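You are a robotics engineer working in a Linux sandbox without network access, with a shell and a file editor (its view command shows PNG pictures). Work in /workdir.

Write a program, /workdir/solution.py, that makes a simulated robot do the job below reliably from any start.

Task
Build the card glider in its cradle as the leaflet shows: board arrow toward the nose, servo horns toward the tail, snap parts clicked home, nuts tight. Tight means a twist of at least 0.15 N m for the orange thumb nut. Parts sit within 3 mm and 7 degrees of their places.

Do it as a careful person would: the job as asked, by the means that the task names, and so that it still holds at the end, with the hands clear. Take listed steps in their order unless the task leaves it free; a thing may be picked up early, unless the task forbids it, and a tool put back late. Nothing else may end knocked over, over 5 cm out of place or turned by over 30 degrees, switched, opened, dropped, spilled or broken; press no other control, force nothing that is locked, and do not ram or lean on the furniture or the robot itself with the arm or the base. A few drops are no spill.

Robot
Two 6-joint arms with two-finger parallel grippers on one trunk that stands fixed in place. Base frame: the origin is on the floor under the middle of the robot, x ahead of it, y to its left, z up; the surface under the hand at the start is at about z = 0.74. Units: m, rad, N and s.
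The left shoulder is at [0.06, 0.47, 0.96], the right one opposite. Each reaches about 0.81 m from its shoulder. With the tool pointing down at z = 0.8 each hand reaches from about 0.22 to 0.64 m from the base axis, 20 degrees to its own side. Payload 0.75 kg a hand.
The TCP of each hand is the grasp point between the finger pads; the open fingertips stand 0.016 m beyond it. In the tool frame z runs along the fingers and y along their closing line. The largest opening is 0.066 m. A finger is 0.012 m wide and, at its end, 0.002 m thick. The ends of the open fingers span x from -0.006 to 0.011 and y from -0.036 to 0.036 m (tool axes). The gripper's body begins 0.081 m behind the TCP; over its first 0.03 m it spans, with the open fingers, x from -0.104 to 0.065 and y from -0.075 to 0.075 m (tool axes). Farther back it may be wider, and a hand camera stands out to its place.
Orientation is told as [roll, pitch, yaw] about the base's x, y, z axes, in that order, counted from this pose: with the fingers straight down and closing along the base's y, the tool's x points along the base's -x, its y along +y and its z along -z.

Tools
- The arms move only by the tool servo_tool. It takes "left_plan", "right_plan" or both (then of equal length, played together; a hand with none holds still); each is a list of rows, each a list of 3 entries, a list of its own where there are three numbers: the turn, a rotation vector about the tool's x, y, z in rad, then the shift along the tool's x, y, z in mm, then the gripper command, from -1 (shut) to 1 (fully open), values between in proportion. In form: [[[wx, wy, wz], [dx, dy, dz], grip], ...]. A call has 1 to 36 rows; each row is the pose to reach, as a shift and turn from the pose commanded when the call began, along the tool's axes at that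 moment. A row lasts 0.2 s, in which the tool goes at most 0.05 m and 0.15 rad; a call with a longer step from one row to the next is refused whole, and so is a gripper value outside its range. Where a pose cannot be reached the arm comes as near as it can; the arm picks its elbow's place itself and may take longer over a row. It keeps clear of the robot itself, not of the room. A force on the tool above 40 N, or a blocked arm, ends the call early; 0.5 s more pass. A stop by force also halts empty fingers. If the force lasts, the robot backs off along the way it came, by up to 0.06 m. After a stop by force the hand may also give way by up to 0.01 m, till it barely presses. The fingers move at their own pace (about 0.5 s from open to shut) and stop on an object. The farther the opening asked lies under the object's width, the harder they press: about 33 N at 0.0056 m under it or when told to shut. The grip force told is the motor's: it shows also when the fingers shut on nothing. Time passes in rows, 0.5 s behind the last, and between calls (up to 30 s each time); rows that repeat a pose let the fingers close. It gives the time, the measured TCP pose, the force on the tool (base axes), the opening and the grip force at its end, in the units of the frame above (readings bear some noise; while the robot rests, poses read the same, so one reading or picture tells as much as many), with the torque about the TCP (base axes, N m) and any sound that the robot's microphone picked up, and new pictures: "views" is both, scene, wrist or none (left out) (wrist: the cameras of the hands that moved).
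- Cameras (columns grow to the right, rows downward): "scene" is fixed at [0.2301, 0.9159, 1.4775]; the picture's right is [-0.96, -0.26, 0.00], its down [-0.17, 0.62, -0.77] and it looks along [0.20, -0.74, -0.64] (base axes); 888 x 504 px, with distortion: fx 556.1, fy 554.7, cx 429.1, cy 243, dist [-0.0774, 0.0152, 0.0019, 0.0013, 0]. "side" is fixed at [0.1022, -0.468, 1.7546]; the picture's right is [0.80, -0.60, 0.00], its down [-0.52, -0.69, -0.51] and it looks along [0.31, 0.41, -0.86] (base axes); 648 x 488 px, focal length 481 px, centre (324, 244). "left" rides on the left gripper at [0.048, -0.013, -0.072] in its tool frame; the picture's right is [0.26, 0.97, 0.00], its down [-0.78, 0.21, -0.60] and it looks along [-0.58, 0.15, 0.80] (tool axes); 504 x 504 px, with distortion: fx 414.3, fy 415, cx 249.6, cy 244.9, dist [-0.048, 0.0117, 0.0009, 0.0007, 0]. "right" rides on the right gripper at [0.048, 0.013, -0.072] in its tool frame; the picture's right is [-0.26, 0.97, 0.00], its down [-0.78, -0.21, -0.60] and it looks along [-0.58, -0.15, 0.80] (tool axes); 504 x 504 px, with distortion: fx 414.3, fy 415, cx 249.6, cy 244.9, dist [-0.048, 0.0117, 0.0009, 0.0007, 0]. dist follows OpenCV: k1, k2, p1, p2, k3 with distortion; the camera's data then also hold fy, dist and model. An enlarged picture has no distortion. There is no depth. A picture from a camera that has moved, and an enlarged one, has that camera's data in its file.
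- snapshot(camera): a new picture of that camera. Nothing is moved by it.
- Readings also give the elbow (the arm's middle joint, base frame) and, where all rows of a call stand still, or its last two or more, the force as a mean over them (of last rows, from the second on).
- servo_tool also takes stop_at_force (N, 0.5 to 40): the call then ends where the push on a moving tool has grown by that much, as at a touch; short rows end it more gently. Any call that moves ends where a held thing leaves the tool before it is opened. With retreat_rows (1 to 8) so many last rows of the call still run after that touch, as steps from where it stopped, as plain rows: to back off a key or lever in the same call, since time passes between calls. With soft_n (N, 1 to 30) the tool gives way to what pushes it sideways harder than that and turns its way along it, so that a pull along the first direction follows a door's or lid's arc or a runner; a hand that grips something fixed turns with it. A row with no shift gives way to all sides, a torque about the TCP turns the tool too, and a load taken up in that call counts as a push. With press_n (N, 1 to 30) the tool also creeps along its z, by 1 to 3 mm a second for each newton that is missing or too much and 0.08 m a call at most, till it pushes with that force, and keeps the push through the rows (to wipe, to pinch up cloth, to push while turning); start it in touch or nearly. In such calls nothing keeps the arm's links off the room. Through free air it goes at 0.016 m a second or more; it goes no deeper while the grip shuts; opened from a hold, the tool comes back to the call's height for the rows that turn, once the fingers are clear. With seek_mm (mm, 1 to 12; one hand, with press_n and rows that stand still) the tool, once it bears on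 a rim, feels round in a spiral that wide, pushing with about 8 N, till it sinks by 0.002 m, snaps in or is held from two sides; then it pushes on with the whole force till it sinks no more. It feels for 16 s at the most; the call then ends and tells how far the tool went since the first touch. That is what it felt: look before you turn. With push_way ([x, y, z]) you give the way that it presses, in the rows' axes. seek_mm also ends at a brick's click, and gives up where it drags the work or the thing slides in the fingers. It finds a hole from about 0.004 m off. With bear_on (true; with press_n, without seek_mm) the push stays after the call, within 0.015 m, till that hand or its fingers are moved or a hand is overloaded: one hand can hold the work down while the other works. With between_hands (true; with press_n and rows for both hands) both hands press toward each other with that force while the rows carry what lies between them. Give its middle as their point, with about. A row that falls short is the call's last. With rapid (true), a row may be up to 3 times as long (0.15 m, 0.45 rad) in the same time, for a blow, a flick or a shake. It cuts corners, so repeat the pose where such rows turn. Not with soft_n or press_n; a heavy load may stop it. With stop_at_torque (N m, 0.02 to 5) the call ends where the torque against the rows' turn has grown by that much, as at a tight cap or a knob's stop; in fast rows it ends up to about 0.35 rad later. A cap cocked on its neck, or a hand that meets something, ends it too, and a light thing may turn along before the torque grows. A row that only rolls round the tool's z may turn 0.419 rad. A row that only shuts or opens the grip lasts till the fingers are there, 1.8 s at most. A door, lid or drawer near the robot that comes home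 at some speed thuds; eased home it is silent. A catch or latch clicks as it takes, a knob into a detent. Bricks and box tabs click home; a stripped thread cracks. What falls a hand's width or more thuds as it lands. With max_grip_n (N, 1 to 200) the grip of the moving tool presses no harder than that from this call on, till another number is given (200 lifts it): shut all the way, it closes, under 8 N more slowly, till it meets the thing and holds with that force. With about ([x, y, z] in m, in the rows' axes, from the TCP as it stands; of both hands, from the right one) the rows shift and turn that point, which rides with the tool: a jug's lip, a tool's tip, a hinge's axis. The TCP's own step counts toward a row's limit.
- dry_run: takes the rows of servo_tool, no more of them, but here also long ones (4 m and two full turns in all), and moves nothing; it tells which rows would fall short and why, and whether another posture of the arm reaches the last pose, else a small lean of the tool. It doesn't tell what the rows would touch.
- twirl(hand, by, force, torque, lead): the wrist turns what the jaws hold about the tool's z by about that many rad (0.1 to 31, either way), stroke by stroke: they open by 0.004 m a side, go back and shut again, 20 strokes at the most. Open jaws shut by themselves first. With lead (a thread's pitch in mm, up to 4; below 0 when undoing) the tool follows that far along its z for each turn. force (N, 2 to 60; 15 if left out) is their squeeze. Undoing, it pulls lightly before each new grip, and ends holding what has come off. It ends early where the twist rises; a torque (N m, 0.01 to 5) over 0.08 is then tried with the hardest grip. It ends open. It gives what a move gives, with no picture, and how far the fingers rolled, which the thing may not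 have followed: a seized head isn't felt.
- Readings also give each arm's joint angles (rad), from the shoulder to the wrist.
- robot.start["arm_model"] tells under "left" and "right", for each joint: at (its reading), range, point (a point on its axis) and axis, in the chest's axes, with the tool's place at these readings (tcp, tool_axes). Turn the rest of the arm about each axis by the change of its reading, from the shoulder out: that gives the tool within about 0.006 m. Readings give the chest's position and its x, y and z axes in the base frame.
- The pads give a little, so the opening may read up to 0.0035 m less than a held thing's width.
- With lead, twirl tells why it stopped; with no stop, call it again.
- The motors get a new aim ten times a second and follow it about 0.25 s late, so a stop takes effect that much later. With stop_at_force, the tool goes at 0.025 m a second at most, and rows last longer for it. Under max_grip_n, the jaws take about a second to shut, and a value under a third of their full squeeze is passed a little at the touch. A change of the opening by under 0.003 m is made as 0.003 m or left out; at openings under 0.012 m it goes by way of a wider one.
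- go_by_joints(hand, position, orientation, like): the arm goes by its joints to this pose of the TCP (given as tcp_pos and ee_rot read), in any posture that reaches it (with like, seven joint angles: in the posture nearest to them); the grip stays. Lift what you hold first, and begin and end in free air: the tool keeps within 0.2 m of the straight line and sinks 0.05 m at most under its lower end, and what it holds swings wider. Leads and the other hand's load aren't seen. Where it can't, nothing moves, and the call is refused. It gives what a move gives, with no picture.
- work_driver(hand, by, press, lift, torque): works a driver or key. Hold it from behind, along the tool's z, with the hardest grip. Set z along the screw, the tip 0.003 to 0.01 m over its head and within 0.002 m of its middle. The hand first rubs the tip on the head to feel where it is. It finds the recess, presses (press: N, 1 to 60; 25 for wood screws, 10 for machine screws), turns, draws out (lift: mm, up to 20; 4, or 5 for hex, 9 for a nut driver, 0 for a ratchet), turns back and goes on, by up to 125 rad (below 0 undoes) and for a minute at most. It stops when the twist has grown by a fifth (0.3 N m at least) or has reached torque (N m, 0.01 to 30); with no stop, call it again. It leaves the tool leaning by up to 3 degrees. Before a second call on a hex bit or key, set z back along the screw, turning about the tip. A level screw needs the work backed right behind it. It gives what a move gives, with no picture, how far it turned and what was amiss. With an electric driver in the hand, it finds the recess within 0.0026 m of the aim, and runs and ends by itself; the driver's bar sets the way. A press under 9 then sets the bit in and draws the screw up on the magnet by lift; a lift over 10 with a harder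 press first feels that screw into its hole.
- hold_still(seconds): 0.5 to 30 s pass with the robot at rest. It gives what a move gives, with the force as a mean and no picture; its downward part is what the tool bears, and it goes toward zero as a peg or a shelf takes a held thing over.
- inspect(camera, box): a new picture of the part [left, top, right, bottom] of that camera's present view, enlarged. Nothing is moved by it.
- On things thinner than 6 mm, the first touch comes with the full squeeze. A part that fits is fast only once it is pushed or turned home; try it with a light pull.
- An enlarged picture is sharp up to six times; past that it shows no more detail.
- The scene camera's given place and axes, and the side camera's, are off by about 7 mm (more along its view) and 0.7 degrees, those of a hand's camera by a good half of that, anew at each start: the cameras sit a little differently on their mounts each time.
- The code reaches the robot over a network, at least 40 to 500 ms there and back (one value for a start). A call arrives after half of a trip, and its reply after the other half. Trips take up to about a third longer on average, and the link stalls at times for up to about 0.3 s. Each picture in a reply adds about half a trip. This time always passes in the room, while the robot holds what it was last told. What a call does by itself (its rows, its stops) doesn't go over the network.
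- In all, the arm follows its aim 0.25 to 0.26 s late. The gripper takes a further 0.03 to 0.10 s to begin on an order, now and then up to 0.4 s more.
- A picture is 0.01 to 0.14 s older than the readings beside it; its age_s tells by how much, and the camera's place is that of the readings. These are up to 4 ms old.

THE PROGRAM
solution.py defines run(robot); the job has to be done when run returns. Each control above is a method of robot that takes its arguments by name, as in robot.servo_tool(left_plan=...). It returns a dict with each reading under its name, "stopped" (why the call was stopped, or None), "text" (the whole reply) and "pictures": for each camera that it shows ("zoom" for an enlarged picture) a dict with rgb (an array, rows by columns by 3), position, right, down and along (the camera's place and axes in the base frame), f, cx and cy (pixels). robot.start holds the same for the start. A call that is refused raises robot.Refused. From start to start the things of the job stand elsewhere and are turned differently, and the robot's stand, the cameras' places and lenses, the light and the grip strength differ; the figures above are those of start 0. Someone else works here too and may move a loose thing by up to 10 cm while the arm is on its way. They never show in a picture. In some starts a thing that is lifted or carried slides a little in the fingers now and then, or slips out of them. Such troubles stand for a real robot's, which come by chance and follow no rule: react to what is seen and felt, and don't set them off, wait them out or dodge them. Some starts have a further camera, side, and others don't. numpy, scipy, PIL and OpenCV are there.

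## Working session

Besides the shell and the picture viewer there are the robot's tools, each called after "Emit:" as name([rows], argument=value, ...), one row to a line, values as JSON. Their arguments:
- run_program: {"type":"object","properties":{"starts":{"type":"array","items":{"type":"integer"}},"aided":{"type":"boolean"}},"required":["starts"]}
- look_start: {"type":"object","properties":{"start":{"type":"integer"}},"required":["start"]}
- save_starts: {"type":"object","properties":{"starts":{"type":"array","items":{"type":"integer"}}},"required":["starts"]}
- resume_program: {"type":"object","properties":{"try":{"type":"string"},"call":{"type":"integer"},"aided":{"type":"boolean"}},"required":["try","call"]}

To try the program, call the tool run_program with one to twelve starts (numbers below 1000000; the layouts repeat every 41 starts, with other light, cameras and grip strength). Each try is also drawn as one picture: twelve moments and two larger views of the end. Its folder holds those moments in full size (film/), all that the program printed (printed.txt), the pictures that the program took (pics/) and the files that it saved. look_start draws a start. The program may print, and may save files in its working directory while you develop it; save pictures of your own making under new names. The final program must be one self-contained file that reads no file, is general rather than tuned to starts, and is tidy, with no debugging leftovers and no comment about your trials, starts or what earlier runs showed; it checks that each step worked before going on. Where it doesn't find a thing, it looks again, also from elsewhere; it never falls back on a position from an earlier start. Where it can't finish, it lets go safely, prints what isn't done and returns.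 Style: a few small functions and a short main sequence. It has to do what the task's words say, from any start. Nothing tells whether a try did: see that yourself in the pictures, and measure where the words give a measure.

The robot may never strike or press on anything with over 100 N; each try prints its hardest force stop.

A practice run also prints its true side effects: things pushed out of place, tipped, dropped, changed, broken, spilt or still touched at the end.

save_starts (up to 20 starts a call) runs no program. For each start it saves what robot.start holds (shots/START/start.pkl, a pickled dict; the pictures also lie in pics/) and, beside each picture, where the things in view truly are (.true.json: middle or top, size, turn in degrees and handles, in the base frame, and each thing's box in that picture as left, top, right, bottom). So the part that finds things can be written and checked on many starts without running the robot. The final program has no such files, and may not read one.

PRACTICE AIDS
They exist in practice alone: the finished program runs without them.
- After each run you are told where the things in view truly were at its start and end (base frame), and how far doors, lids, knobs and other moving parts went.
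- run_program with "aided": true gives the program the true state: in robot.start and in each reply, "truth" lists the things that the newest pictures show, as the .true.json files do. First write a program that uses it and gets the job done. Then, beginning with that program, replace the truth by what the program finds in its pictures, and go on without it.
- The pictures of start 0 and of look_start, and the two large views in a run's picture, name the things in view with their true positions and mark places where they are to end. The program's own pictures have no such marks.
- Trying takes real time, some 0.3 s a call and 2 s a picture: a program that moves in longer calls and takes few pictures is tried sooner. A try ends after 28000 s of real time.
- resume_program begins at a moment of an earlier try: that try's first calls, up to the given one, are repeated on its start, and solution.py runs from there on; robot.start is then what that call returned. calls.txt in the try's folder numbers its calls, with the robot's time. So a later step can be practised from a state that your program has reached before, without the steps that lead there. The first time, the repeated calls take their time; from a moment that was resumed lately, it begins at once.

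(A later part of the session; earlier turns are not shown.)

```bash
cd /workdir && cat src/05_arm.py src/06_bench.py
```

```text
# ---------------------------------------------------------------- the arms

UPPER_ARM, FOREARM, HAND, ELBOW_OFFSET = 305.9, 300.0, 199.7, 0.1974
DOWN = spin(y=np.pi)
JOINT_LOW = np.array([-2.6, -1.6, 0.65, -1.7, 0.35, -2.95])
JOINT_HIGH = np.array([2.6, 1.19, 2.85, 1.7, 2.1, 2.95])
# How far (rad) each joint stays off its aim after falling and after rising: sag and friction.
LAG = np.array([[3, 23, 7, 3, 8, 3], [-3, -4, -13, -3, 1, -3]]) / 1000
STIFFNESS = np.array([75, 265, 227, 30, 100, 10]) * 1000.0
# Spread of an arm's errors: joint offsets, sag under gravity, and the seat of its camera.
ARM_ERRORS = np.r_[np.array([1.5, 1, 1, 3.5, 1.5, 3.5, 0.4, 0.4, 0.5, 0.5]) * DEG, 2.5, 2.5, 5, np.full(3, 0.4 * DEG)]


def forward(shoulder, joints):
    heading, lift, elbow, twist, pitch, roll = joints
    return (pose(shoulder) @ spin(z=heading) @ spin(y=lift + ELBOW_OFFSET) @ shift(z=UPPER_ARM)
            @ spin(y=elbow - ELBOW_OFFSET) @ spin(z=twist) @ shift(z=FOREARM) @ spin(y=pitch)
            @ spin(z=roll) @ shift(z=HAND))


def inverse(shoulder, tools):
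    """Joint angles (elbow up, wrist bent down) for tool poses; a far pose leaves the elbow straight."""
    x, y, z = (tools[..., :3, 3] - HAND * tools[..., :3, 2] - shoulder).T
    heading = np.arctan2(y, x)
    bend = np.arccos(np.minimum((x * x + y * y + z * z - UPPER_ARM ** 2 - FOREARM ** 2) / (2 * UPPER_ARM * FOREARM), 1))
    lean = np.arctan2(np.hypot(x, y), z) - np.arctan2(FOREARM * np.sin(bend), UPPER_ARM + FOREARM * np.cos(bend))
    a, b, c = (tools[..., row, :3].T for row in range(3))
    a, b = np.cos(heading) * a + np.sin(heading) * b, np.cos(heading) * b - np.sin(heading) * a
    a, c = np.cos(lean + bend) * a - np.sin(lean + bend) * c, np.sin(lean + bend) * a + np.cos(lean + bend) * c
    return np.array([heading, lean - ELBOW_OFFSET, bend + ELBOW_OFFSET, np.arctan2(b[2], a[2]),
                     np.arctan2(np.hypot(a[2], b[2]), c[2]), np.arctan2(c[1], -c[0])]).T


class Calibration:
    """A Kalman filter over the cradle's place (x, y, heading) and the errors of both arms."""

    def __init__(self):
        self.state = np.r_[450.0, 0.0, -np.pi / 2, np.zeros(2 * len(ARM_ERRORS))]
        self.spread = np.diag(np.r_[80, 80, 5 * DEG, ARM_ERRORS, ARM_ERRORS] ** 2)

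    def cradle(self):
        return shift(*self.state[:2], TABLE_Z) @ spin(z=self.state[2])

    def slopes(self, predict):
        """How the pose that predict() gives moves with each number of the state."""
        state, here, columns = self.state, predict(), []
        for self.state in state + np.eye(len(state)) * 1e-4:
            columns.append(gap(here, predict()) * 1e4)
        self.state = state
        return np.array(columns).T

    def doubt(self, predict):
        slopes = self.slopes(predict)
        return slopes @ self.spread @ slopes.T

    def learn(self, predict, measured, spread):
        """Takes in a measurement of the pose that predict() gives, unless it is far from believable."""
        before = self.state
        for _ in range(3):
            slopes = self.slopes(predict)
            surprise = gap(predict(), measured) + slopes @ (self.state - before)
            weight = inv(slopes @ self.spread @ slopes.T + spread)
            gain = self.spread @ slopes.T @ weight
            self.state = before + gain @ surprise
        if surprise @ weight @ surprise > 60:
            self.state = before
            return False
        self.spread = self.spread - gain @ slopes @ self.spread
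        self.spread = (self.spread + self.spread.T) / 2
        return True


class Arm:
    """One arm. `joints` are as read, `aim` as commanded; poses of the tool are true ones."""

    def __init__(self, robot, side, calibration):
        self.robot, self.side, self.calibration = robot, side, calibration
        self.sign = 1 if side == 'left' else -1
        self.shoulder = np.array([60.0, 470.0 * self.sign, 960.0])
        self.errors = np.arange(len(ARM_ERRORS)) + 3 + len(ARM_ERRORS) * (side == 'right')
        self.read(robot.start)
        self.aim, self.grip = self.joints, WIDEST
        camera = robot.start['pictures'][side]
        axes = Rotation.from_matrix(np.array([camera['right'], camera['down'], camera['along']]).T).as_matrix()
        self.seat = inv(forward(self.shoulder, self.joints)) @ pose(1000 * np.array(camera['position']), axes)
        self.table_tint, self.held, self.in_hand, self.parked, self.snapped = None, None, None, False, False

    def read(self, reply):
        axes = Rotation.from_euler('xyz', reply[self.side + '_ee_rot']).as_matrix()
        self.joints = inverse(self.shoulder, pose(1000 * np.array(reply[self.side + '_tcp_pos']), axes) @ DOWN)
        self.opening, self.lift = 1000 * reply[self.side + '_gripper_width'], reply[self.side + '_force'][2]
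        return reply

    def offsets(self, joints):
        errors, (_, lift, elbow, _, pitch, _) = self.calibration.state[self.errors], joints.T
        upper, fore, hand = np.sin([lift + ELBOW_OFFSET, lift + elbow, lift + elbow + pitch])
        sag = np.array([errors[6] * upper + errors[7] * fore, errors[8] * fore, errors[9] * hand])
        return errors[:6] + sag.T @ np.eye(6)[[1, 2, 4]]

    def tool_at(self, joints):
        return forward(self.shoulder, joints + self.offsets(joints))

    def mount(self):
        return self.seat @ nudge(self.calibration.state[self.errors][10:])

    def camera_at(self, joints):
        return self.tool_at(joints) @ self.mount()

    @property
    def tool(self):
        return self.tool_at(self.joints)

    def joints_for(self, tool):
        joints = inverse(self.shoulder, tool)
        return joints - self.offsets(joints - self.offsets(joints))

    def strain(self, tools):
        """How awkward poses are for the arm: 0 if easy, infinite if out of its range."""
        joints = self.joints_for(tools)
        slack = np.minimum(joints - JOINT_LOW, JOINT_HIGH - joints)
        strain = 3 * (np.maximum(1 - slack / (0.3, 0.2, 0.45, 0.6, 0.3, 0.3), 0) ** 2).sum(-1)
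        return np.where(slack.min(-1) < 0, np.inf, strain)

    def play(self, aims, views='none', **options):
        """One call of the servo through these joint aims."""
        start = forward(self.shoulder, self.aim)
        steps = [gap(start, forward(self.shoulder, aim)) for aim in aims]
        rows = [[step[3:].tolist(), step[:3].tolist(), float(2 * self.grip / WIDEST - 1)] for step in steps]
        reply = self.read(self.robot.servo_tool(**{self.side + '_plan': rows}, views=views, **options))
        self.aim = self.joints if 'now the measured one' in reply['text'] else aims[-1]
        self.snapped |= any(line.startswith('heard') and 'snap' in line for line in reply['text'].splitlines())
        if self.held and self.opening < self.held_width - 4:
            raise Trouble(f'the {self.held.kind} slipped out of the fingers')
        return reply

    def follow(self, path, pace=1.0):
        """Goes through the joint angles of `path`, aiming ahead of each joint by its lag."""
        aims, last = [self.aim], self.joints
        for joints in path:
            moving, rising = abs(joints - last) > 0.0005, (joints > last).astype(int)
            start = np.where(moving, last - LAG[rising, range(6)], aims[-1])
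            if norm(joints - last) < 0.15 and norm(start - aims[-1]) > 0.002:
                aims += self.between(aims[-1], start, 1.0)
            aims += self.between(aims[-1], np.where(moving, joints - LAG[rising, range(6)], start), pace)
            last = joints
        aims.append(aims[-1])
        for first in range(1, len(aims), 18):
            reply = self.play(aims[first:first + 18])
            if reply['stopped'] or 'as far as the arm can' in reply['text']:
                self.resync()
                raise Trouble(f'the {self.side} arm was stopped on its way')

    def between(self, start, end, pace):
        """Joint aims from start to end in steps that one row may take."""
        count = 1
        while True:
            aims = np.linspace(start, end, count + 1)
            poses = [forward(self.shoulder, aim) for aim in aims]
            worst = max(max(norm(step[:3]) / 46, norm(step[3:]) / 0.14) for step in map(gap, poses, poses[1:])) / pace
            if worst <= 1:
                return list(aims[1:])
            count = max(count + 1, int(count * worst))

    def line(self, goal):
        """Joint angles along the straight way to a tool pose."""
        start = self.tool
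        step = gap(start, goal)
        count = int(max(norm(step[:3]) / 25, norm(step[3:]) / 0.1)) + 1
        return [self.joints_for(start @ nudge(step * (i + 1) / count)) for i in range(count)]

    def slopes(self, point):
        """How a point of the tool shifts and how the tool turns with each joint, in the room's axes."""
        here = self.tool
        return np.array([apart(here, self.tool_at(self.joints + step), point) for step in np.eye(6) * 1e-5]).T * 1e5

    def step_for(self, wanted, point):
        """A small joint step: down by the shoulder, sideways by waist and wrist, which stick least."""
        slopes, step = self.slopes(point), np.zeros(6)
        step[1] = wanted[2] / slopes[2, 1]
        weights, free = np.array([1, 1, 0, 30, 30, 50]), [0, 3, 4, 5]
        rows = slopes[:, free] * weights[:, None]
        step[free] = np.linalg.solve(rows.T @ rows + np.diag(np.array([100, 5, 5, 5]) ** 2),
                                     rows.T @ ((wanted - slopes @ step) * weights))
        return step

    def move(self, aim, pace=0.15, rests=3):
        return self.play(self.between(self.aim, aim, pace) + [aim] * rests)

    def trim(self, goal, point, sink=0.0):
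        """Halves the sideways miss of a point of the tool, and lowers it by `sink`."""
        wanted = apart(self.tool, goal, point) / 2
        wanted[2] = -sink
        return self.move(self.aim + self.step_for(wanted, point))

    def press(self, point, force):
        """Bears down with a point of the tool, with about this many newtons, and in no other way."""
        return self.move(self.joints - LAG.mean(0) - self.slopes(point)[2] * (force + 4) / STIFFNESS)

    def wiggle(self, size):
        """Circles with the wrist, ever wider up to `size` rad and back, and rocks about the tool's axis."""
        phase = np.arange(1, 33)[:, None] * np.pi / 4
        width = 0.004 + size * np.minimum(phase / (6 * np.pi), 1)
        wrist = np.hstack([np.cos(phase), np.sin(phase), np.sin(0.6 * phase)]) * width
        return self.play([*(self.aim + np.pad(wrist, ((0, 0), (3, 0)))), self.aim, self.aim])

    def relax(self):
        """Takes all push off the joints."""
        return self.move(self.joints - LAG.mean(0), 0.4, 1)

    def resync(self):
        """Makes the commanded pose the one that is read."""
        reading = forward(self.shoulder, self.joints) @ inv(DOWN)
        self.aim = self.joints
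        self.read(self.robot.go_by_joints(hand=self.side, position=(reading[:3, 3] / 1000).tolist(),
                                          orientation=Rotation.from_matrix(reading[:3, :3]).as_euler('xyz').tolist()))

    def set_grip(self, opening, **options):
        self.grip = min(opening, WIDEST)
        return self.play([self.aim] * 2, **options)

    def look(self):
        return Picture(self.play([self.aim], views='wrist')['pictures'][self.side], self)


# ---------------------------------------------------------------- what lies on the bench

# For each kind: how many there are, the colour that gives it away, and the rolls at which it usually lies.
KINDS = {
    'receiver': (1, 'red', (0,)), 'battery': (1, 'blue', (0,)), 'nose': (1, 'orange', (0,)),
    'fin': (1, 'orange', (97.4, -97.4, 0)), 'nut': (2, 'orange', (0,)), 'boom': (1, 'white', (0, 90, -90)),
    'left wing': (1, 'white', (0,)), 'right wing': (1, 'white', (0,)), 'tailplane': (1, 'white', (0,)),
    'board': (1, 'white', (0,)), 'servo': (4, 'white', (0,)), 'hatch': (1, 'black', (0,))}
SYMMETRY = {'receiver': 2, 'battery': 2, 'hatch': 2, 'nut': 18}
TABLE_AREA = np.array([(190, -580), (850, 700)])


def lying(shape, place, yaw, rest=np.eye(4)):
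    """The pose of a shape on the table, with its middle over `place`."""
    where = spin(z=yaw) @ rest @ shift(*-shape.middle)
    return shift(*place[:2], TABLE_Z - carry(where, shape.corners)[:, 2].min()) @ where


def level_doubt(shape, where, mm, degrees):
    """A spread along and about the room's axes, through the shape's middle."""
    return doubt(mm, degrees, pose(shape.middle, where[:3, :3].T))


class Part:
    def __init__(self, kind, where, score=1.0):
        self.kind, self.shape, self.where, self.score = kind, SHAPES[kind], where, score

    @property
    def middle(self):
        return carry(self.where, self.shape.middle)


class Bench:
    """The arms and all that is known to be on the table; fitted parts are kept in the cradle's frame."""

    def __init__(self, robot):
        self.robot, self.calibration = robot, Calibration()
        self.arms = [Arm(robot, side, self.calibration) for side in ('left', 'right')]
        self.loose, self.fitted, self.leaflet, self.cradle_found = [], [], None, False

    @property
    def cradle(self):
        return self.calibration.cradle()

    def fixtures(self):
        return ([(PLATFORM, np.eye(4))] + [(CRADLE, self.cradle)] * self.cradle_found
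                + [(LEAFLET, self.leaflet)] * (self.leaflet is not None))

    def things(self, but=None):
        return (self.fixtures() + [(part.shape, self.cradle @ part.where) for part in self.fitted if part is not but]
                + [(part.shape, part.where) for part in self.loose if part is not but])

    def around(self, picture, shape=None, but=None):
        """All that may hide a shape in this picture."""
        arm = picture.arm
        held = [(arm.held.shape, picture.tool @ arm.in_hand)] if arm.held and arm.held is not but else []
        return picture.hand + held + [thing for thing in self.things(but) if thing[0] is not shape]


def sight_fingers(picture):
    """Learns from the open fingers how the camera sits on the hand."""
    arm = picture.arm
    spread = arm.calibration.doubt(lambda: inv(arm.mount()))
    fit = Fit(picture, picture.fingers, picture.tool, spread, [], (50, 16, 6))
    log('fingers', arm.side, fit.score, fit.count, gap(picture.tool, fit.where))  #D
    seen = inv(picture.where) @ fit.where
    return fit.score > 0.45 and arm.calibration.learn(lambda: inv(arm.mount()), seen, fit.spread + doubt(0.25, 0.2))


def sight_cradle(bench, picture):
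    """Finds the cradle in a picture and learns from it; gives its pose as this picture has it, or None."""
    def predict():
        return inv(picture.arm.camera_at(picture.joints)) @ bench.cradle

    spread, others = bench.calibration.doubt(predict) + doubt(1.0, 0.3), bench.around(picture, CRADLE)
    if np.trace(spread[:3, :3]) < 6 ** 2:
        fit = Fit(picture, CRADLE, bench.cradle, spread, others, (20, 8, 4))
    else:
        guesses = [match(picture, CRADLE, bench.cradle @ spin(z=yaw * DEG), 200, picture.clear) for yaw in range(-12, 13, 4)]
        guesses = [where for _, where in sorted(guesses, key=lambda guess: -guess[0])[:4]]
        fit = best_fit(Fit(picture, CRADLE, where, doubt((6, 6, 12), 2.5), others, (30, 12, 6, 4)) for where in guesses)
    seen = inv(picture.where) @ fit.where
    log('cradle', picture.arm.side, fit.score, fit.count, gap(bench.cradle, fit.where), 'prior', np.sqrt(np.trace(spread[:3, :3])))  #D
    show(picture, [(CRADLE, fit.where)], others, 'cradle')  #D
    if fit.score < 0.48 or fit.count < 60:
        log('  cradle not taken')  #D
        return None
    bench.cradle_found |= bench.calibration.learn(predict, seen, fit.spread + doubt(0.6, 0.15))
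    picture.locate()
    return picture.where @ seen


def sight_leaflet(bench, picture):
    others = bench.around(picture, LEAFLET)
    guesses = [match(picture, LEAFLET, shift(640, 60, TABLE_Z) @ spin(z=yaw * DEG), 200, picture.clear)
               for yaw in range(-15, 16, 5)]
    guesses = [where for _, where in sorted(guesses, key=lambda guess: -guess[0])[:3]]
    fit = best_fit(Fit(picture, LEAFLET, where, doubt((12, 12, 1), (0.3, 0.3, 3)), others, (30, 12, 5)) for where in guesses)
    log('leaflet', fit.score, fit.count, gap(np.eye(4), fit.where))  #D
    show(picture, [(LEAFLET, fit.where)], others, 'leaflet')  #D
    if fit.score > 0.6:
        bench.leaflet = fit.where


@lru_cache(None)
def key_patch(kind):
    """The middle of what has the kind's telling colour, and about the area that it shows."""
    corners = np.vstack(SHAPES[kind].by_colour[KINDS[kind][1]])
    return (corners.min(0) + corners.max(0)) / 2, ConvexHull(corners).area / 4


def blobs(picture, colour, clear):
    """The patches of a colour on the table: their middles in the picture and their areas in square mm."""
    mask = (picture.likeness[list(TINTS).index(colour)] > 0.5) & clear
    _, _, stats, middles = cv2.connectedComponentsWithStats(mask.astype(np.uint8))
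    for middle, pixels in zip(middles[1:], stats[1:, cv2.CC_STAT_AREA]):
        place = picture.on_level(middle, TABLE_Z + 10)
        if pixels > 15 and (TABLE_AREA[0] < place[:2]).all() and (place[:2] < TABLE_AREA[1]).all():
            yield middle, pixels * (norm(place - picture.eye) / picture.focal[0]) ** 2


def best_part(picture, kind, guesses, others, clear, reach=8):
    """The part that the most promising of these guessed poses turn out to show."""
    shape, parts = SHAPES[kind], []
    guesses = sorted((match(picture, shape, where, reach, clear) for where in guesses), key=lambda guess: -guess[0])
    for score, where in guesses[:3]:
        if score > max(0.3, 0.8 * guesses[0][0]):
            fit = Fit(picture, shape, where, level_doubt(shape, where, (3, 3, 2), (1, 1, 7)), others)
            parts.append(Part(kind, fit.where, np.sqrt(fit.score * match(picture, shape, fit.where, 0, clear)[0])))
    return max(parts, key=lambda part: part.score, default=Part(kind, np.eye(4), 0.0))


def poses_at(picture, kind, pixel):
    """The ways in which a part may lie with its telling colour at this pixel."""
    for roll in KINDS[kind][2]:
        for yaw in range(0, 360 // SYMMETRY.get(kind, 1), 20):
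            where = lying(SHAPES[kind], (0, 0), yaw * DEG, spin(x=roll * DEG))
            key = carry(where, key_patch(kind)[0])
            yield pose(picture.on_level(pixel, key[2]) - key) @ where


def sight_parts(bench, picture):
    """Adds the loose parts that a picture shows."""
    for colour in ('red', 'blue', 'orange', 'white', 'black'):
        sure = [part for part in bench.loose if part.score > 0.65]
        others = [thing for thing in bench.around(picture) if not any(thing[1] is part.where for part in bench.loose if part not in sure)]
        clear = picture.clear & ~picture.covered(others[1:], 4)
        for pixel, area in blobs(picture, colour, clear):
            kinds = [kind for kind in KINDS if KINDS[kind][1] == colour and 0.25 < area / key_patch(kind)[1] < 2.5
                     and sum(part.kind == kind for part in sure + bench.fitted) < KINDS[kind][0]]
            parts = [best_part(picture, kind, poses_at(picture, kind, pixel), others, clear) for kind in kinds]
            log('  blob', colour, pixel, area, [(part.kind, round(part.score, 2)) for part in parts]) if parts else None  #D
            if parts:
                take_in(bench, max(parts, key=lambda part: part.score))
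    show(picture, [(part.shape, part.where) for part in bench.loose], picture.hand + bench.fixtures(), 'parts')  #D


def take_in(bench, new):
    """Keeps a sighted part, unless a surer one lies in its place."""
    rivals = [part for part in bench.loose if clearance([(part.shape, part.where)], carry(new.where, new.shape.points)).min() < -2
              or norm(part.middle - new.middle) < 12]
    if new.score > max([0.5] + [part.score for part in rivals]):
        bench.loose = [part for part in bench.loose if part not in rivals] + [new]
        kin = sorted((part for part in bench.loose if part.kind == new.kind), key=lambda part: -part.score)
        spare = kin[KINDS[new.kind][0] - sum(part.kind == new.kind for part in bench.fitted):]
        bench.loose = [part for part in bench.loose if part not in spare]
```

```bash
cd /workdir && cat src/07_move.py src/08_plan.py
```

```text
# ---------------------------------------------------------------- getting about


def hand_room(things, tool, opening):
    """By how much (mm) the hand stays clear of the things and the table, beyond the room that it should keep."""
    points, margins = hand_points(round(opening))
    points = carry(tool, points)
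    return (np.minimum(clearance(things, points), points[:, 2] - TABLE_Z) - margins).min()


def arm_room(things, arm, joints):
    """The same for the hand, the forearm and what is held."""
    tool = arm.tool_at(joints)
    elbow = (pose(arm.shoulder) @ spin(z=joints[0]) @ spin(y=joints[1] + ELBOW_OFFSET) @ shift(z=UPPER_ARM))[:3, 3]
    forearm = np.linspace(elbow, carry(tool, (0, 0, -HAND)), 10)
    rooms = [hand_room(things, tool, arm.opening), clearance(things[1:] or things, forearm).min() - 50]
    if arm.held:
        points = carry(tool @ arm.in_hand, arm.held.shape.points)
        rooms.append(min(clearance(things, points).min(), points[:, 2].min() - TABLE_Z))
    return min(rooms)


def raised(arm, joints, rise):
    wrist = carry(forward(arm.shoulder, joints), (0, 0, -HAND)) - arm.shoulder
    angle = min(rise / norm(wrist[:2]), joints[1] - JOINT_LOW[1])
    return np.clip(joints + (0, -angle, 0, 0, angle, 0), np.minimum(joints, JOINT_LOW), np.maximum(joints, JOINT_HIGH))


def travel(bench, arm, goal):
    """Lifts the hand as far as needed, swings it over, and lowers it to the goal."""
    for other in bench.arms:
        if other is not arm and not other.parked:
            park(bench, other)
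    arm.parked = False
    swing(bench, arm, arm.joints_for(goal))


def swing(bench, arm, end):
    start, things = arm.joints, bench.things()
    hub = arm.joints_for(shift(330, 330 * arm.sign, 1000) @ DOWN)
    hub[5] = (start[5] + end[5]) / 2
    least = min(arm_room(things, arm, start), arm_room(things, arm, end))
    for by_hub, rise in [(False, 0), (False, 35), (False, 70), (False, 120), (True, 40), (True, 120), (False, 220), (True, 220)]:
        path = [start, raised(arm, start, rise), *[hub] * by_hub, raised(arm, end, rise), end]
        wanted = [min(least - 2, 5), *[min(20, least + rise / 2 + 10 * (norm(end - start) > 0.3) - 2)] * (1 + by_hub), min(least - 2, 5)]
        if all(arm_room(things, arm, joints) > room for a, b, room in zip(path, path[1:], wanted)
               for joints in np.linspace(a, b, int(abs((b - a) * (20, 20, 20, 8, 8, 5)).max()) + 2)):
            log('swing', arm.side, by_hub, rise, least)  #D
            arm.follow([b for a, b in zip(path, path[1:]) if norm(b - a) > 0.001] or [end])
            return
    raise Trouble(f'no clear way for the {arm.side} arm')


def park(bench, arm):
    swing(bench, arm, arm.joints_for(shift(300, 520 * arm.sign, 1000) @ DOWN))
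    arm.parked = True


def view(bench, arm, target, distance, side=0.0, roll=0.0):
    """Takes a picture of a point from about this far, and from this many degrees off the arm's own direction."""
    poses, things = [], bench.things()
    heading = np.arctan2(*(np.array(target) - arm.shoulder)[1::-1])
    for aside, slant, scale in itertools.product((0, 20, -20, 45, -45), (10, 20, 30, 40, 50), (1, 1.25)):
        aimed = pose(target) @ spin(z=heading + (side + aside) * DEG) @ spin(y=-slant * DEG) @ DOWN @ spin(z=(90 + roll) * DEG)
        tool = aimed @ shift(z=-distance * scale) @ inv(arm.mount())
        poses.append((arm.strain(tool) + abs(aside) / 40 + slant / 20 + 6 * (scale - 1), tool))
    for cost, tool in sorted(poses, key=lambda entry: entry[0]):
        if cost < np.inf and arm_room(things, arm, arm.joints_for(tool)) > 30:
            travel(bench, arm, tool)
            return arm.look()
    raise Trouble(f'no view for the {arm.side} arm')


def calibrate(bench, arm):
    """Looks at the cradle from several sides, which tells where it stands and where the arm truly is."""
    seen, knows_camera = 0, False
    for distance, side, roll in [(380, 0, 0), (300, 30, 50), (260, -20, -70), (330, 0, 130), (340, -30, 20), (280, 20, -30)]:
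        picture = view(bench, arm, carry(bench.cradle, (-20, 0, 30)), distance, side * arm.sign, roll * arm.sign)
        knows_camera = knows_camera or sight_fingers(picture)
        picture.locate()
        seen += sight_cradle(bench, picture) is not None
        if seen and bench.leaflet is None:
            sight_leaflet(bench, view(bench, arm, (660, 60, 800), 480, 35 * arm.sign))
        if seen == 4 and knows_camera:
            return
    raise Trouble(f'the {arm.side} hand camera does not make out the cradle')


def survey(bench, arm, side=0.0):
    """Looks over the arm's half of the table for loose parts."""
    for x, y in [(310, 70), (560, 100), (620, 310), (620, 530), (340, 530), (340, 300)]:
        sight_parts(bench, view(bench, arm, (x, (y if arm.sign > 0 else 20 - 0.88 * y), TABLE_Z), 400, side))


# ---------------------------------------------------------------- choosing how to take a part

# The middle between the pads, the axis along which they close, the width there, how far the fingertips reach
# beyond the middle, and whether the hold suits fitting.
WING_HOLDS = [((0, 0, 6), 'x', 60, 3.5, True), ((0, 0, 7.5), 'y', 28, 3, False)]
HOLDS = {
    'board': [((0, 0, 6.5), 'x', 40, 3.5, True), *[((0, y, 6.5), 'x', 40, 3.5, False) for y in (17, -17)],
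              *[((x, 0, 7), 'y', 48, 3.5, False) for x in (17.5, -17.5)]],
    'receiver': [((0, 0, 13.5), 'x', 20, 5, True), ((0, 0, 13.5), 'y', 34, 5, True)],
    'battery': [((0, 0, 14), 'x', 30, 5, True), ((0, 0, 14), 'y', 60, 5, True),
                *[((0, y, 14), 'x', 30, 5, False) for y in (18, -18)]],
    'boom': [((66, 0, 13), 'y', 28, 5, True), *[((x, 0, 13), 'y', 28, 5, False) for x in (20, -35)],
             *[((x, 0, 11), 'z', 22, 7, False) for x in (11.5, -33, 55)], ((-59.5, 0, 33), 'x', 32, 4, False)],
    'servo': [((2, 0, 25), 'y', 13, 3.5, True), ((2, 0, 15), 'y', 13, 4, False), ((0, 0, 20), 'x', 38, 4, False)],
    'tailplane': [((0, 0, 7.5), 'y', 22, 3, True), ((0, 0, 6), 'x', 44, 3.5, True)],
    'fin': [((0, 0, 8), 'y', 18, 4, True), ((0, 0, 7.5), 'x', 44, 4, True)],
    'left wing': WING_HOLDS, 'right wing': WING_HOLDS,
    'nut': [((0, 0, 12), 'y', 24, 4, True)],
    'hatch': [((0, 0, 15), 'y', 12, 5, True), ((0, 0, 15), 'x', 44, 5, True)],
    'nose': [((-16, 0, 12), 'y', 56, 5, True), ((0, 0, 8), 'x', 59, 4.5, False)]}
CLOSING = {'x': spin(z=np.pi / 2), 'y': np.eye(4), 'z': spin(x=np.pi / 2)}
STAND_OFF, COST_OF_A_CARRY = 70, 7


class Grasp:
    """A way to hold a part; `tool` is the tool's pose in the part's frame. A skewed one turns the part as it shuts."""

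    def __init__(self, hold, flip, lean, skew):
        middle, axis, self.width, depth, fits = hold
        self.fits, self.cost = fits and not skew, 1.0 * bool(skew) + (skew / 0.25) ** 2
        self.span = self.width / np.cos(skew) + 22 * abs(np.tan(skew))
        face = np.pi / 2 * np.round(lean / (91 * DEG))
        self.tool = (shift(*middle) @ CLOSING[axis] @ spin(y=face) @ spin(z=skew) @ spin(y=lean - face) @ spin(z=flip) @ DOWN
                     @ shift(z=depth - 3 * abs(np.sin(2 * lean))) @ inv(TIP))


@lru_cache(None)
def grasps(kind):
    every = itertools.product(HOLDS[kind], (0, np.pi), np.arange(-180, 180, 7.5) * DEG, np.array([0, 12, -12, 24, -24]) * DEG)
    return [grasp for grasp in itertools.starmap(Grasp, every) if grasp.span < WIDEST - 5]


def twins(kind, where):
    """The poses that a part cannot be told apart in."""
    count = SYMMETRY.get(kind, 1)
    return [where @ spin(z=2 * np.pi * i / count) for i in range(count)]


def efforts(arm, tools):
    """The price of each tool pose, from the arm's strain and the lean; the fingers have to close about level."""
    prices, lean = np.full(len(tools), np.inf, np.float32), np.arccos(np.clip(-tools[:, 2, 2], -1, 1)) / DEG
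    fair = (lean < 62) & (abs(tools[:, 2, 1]) < 0.15)
    prices[fair] = arm.strain(tools[fair]) + (lean[fair] / 35) ** 2
    return prices


class Station:
    """A hand on a part at the place where it takes it up (`taking`) or lets it go."""

    def __init__(self, things, arm, grasp, where, taking):
        self.things, self.arm, self.grasp, self.where, self.tool = things, arm, grasp, where, where @ grasp.tool
        self.above = self.tool @ shift(z=-STAND_OFF) if taking else shift(z=45) @ self.tool
        room, self.opening, needed = -np.inf, WIDEST, 2.5 if taking else 1.0
        for side in (2.7 if taking else 2, 4.5, 7) if arm.strain(self.above) < np.inf else ():
            opening = min(grasp.span + 2 * side, WIDEST)
            wider = min(self.room(opening), side - needed, 1)
            if wider < max(room, -1.5):
                break
            room, self.opening = wider, opening
        self.cost = efforts(arm, self.tool[None])[0] + grasp.cost + 1.5 * (1 - room) ** 2

    def room(self, opening):
        room = np.inf
        for share in (0, 0.2, 0.5):
            if room > -1.5:
                room = min(room, hand_room(self.things, pose(share * (self.above - self.tool)[:3, 3]) @ self.tool, opening))
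        return room


def free_spots(things, part, rests):
    """Poses on free table, at places that lie well apart."""
    places = np.array(list(itertools.product(range(250, 620, 20), range(-480, 640, 20), [TABLE_Z + 5])))
    room, chosen = clearance(things, places), []
    for place in places[np.argsort(-room, kind='stable')[:(room > 28).sum()]]:
        if all(norm(place - other) > 70 for other in chosen):
            chosen.append(place)
    for rest, yaw in itertools.product(rests, range(0, 360 // SYMMETRY.get(part.kind, 1), 30)):
        where = lying(part.shape, (0, 0), yaw * DEG, rest)
        points = carry(where, part.shape.outline)[None] + np.array(chosen)[:, None] * (1, 1, 0)
        room = np.minimum(clearance(things, points.reshape(-1, 3)).reshape(len(chosen), -1), points[..., 0] - 200).min(1)
        yield from (shift(*place[:2]) @ where for place in np.array(chosen)[room > 18])


def best_route(costs, starts, ends):
    """The cheapest series of (taking, pose, hand) from a start to an end, given costs[taking, pose, hand]."""
    to_go, layers = np.where(ends, 0, np.inf).astype(np.float32), []
    for _ in range(4):
        leaving = costs[0] + to_go[:, None]
        taking = costs[1] + (leaving.min(0) + COST_OF_A_CARRY)
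        to_go = taking.min(1)
        layers.append((to_go[:starts], leaving, taking))
    carries = np.argmin([from_start.min() for from_start, _, _ in layers]) + 1
    at, route = layers[carries - 1][0].argmin(), []
    for _, leaving, taking in layers[:carries][::-1] if layers[carries - 1][0][at] < np.inf else ():
        hand = taking[at].argmin()
        route.append((1, at, hand))
        at = leaving[:, hand].argmin()
        route.append((0, at, hand))
    return route


def plan(bench, things, part, ends, fitting, spots=()):
    """The stations at which a part is in turn taken and let go on its way to one of the ends; empty if there is no way."""
    starts, every = twins(part.kind, part.where), grasps(part.kind)
    poses, tools = [*starts, *ends, *spots], np.array([grasp.tool for grasp in every])
    prices = np.array([np.hstack([efforts(arm, where @ tools) for arm in bench.arms]) for where in poses])
    useful = np.flatnonzero((prices < np.inf).sum(0) > 1)
    hands = [(bench.arms[i // len(every)], every[i % len(every)]) for i in useful]
    costs = np.array([prices[:, useful] + np.float32([grasp.cost for _, grasp in hands])] * 2)
    is_end = np.repeat([False, True, False], [len(starts), len(ends), len(spots)])
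    costs[0, :len(starts)], costs[1, is_end] = np.inf, np.inf
    costs[0][np.ix_(is_end, [fitting and not grasp.fits for _, grasp in hands])] = np.inf
    costs[1, len(starts):, [grasp.cost > 0 for _, grasp in hands]] = np.inf
    known = {}
    while hands:
        route = best_route(costs, len(starts), is_end)
        if all(key in known for key in route):
            log('plan', part.kind, costs.shape, len(known)) if DEV.get('verbose') else None  #D
            return [known[key] for key in route]
        for key in set(route) - set(known):
            known[key] = Station(things, *hands[key[2]], poses[key[1]], key[0])
            costs[key] = known[key].cost
    return []


def total_cost(stations):
    return sum(station.cost + COST_OF_A_CARRY / 2 for station in stations) or np.inf


def plan_to_seat(bench, things, part, seat):
    """Goes straight to the seat where that is easy, else by way of the table."""
    seats = twins(part.kind, seat)
    direct = plan(bench, things, part, seats, True)
    if total_cost(direct) < 2 * COST_OF_A_CARRY + 1:
        return direct
    rests = [np.eye(4)] + [pose(axes=part.where[:3, :3])] * int(part.where[2, 2] < 0.9)
    return plan(bench, things, part, seats, True, list(free_spots(things, part, rests)))
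```

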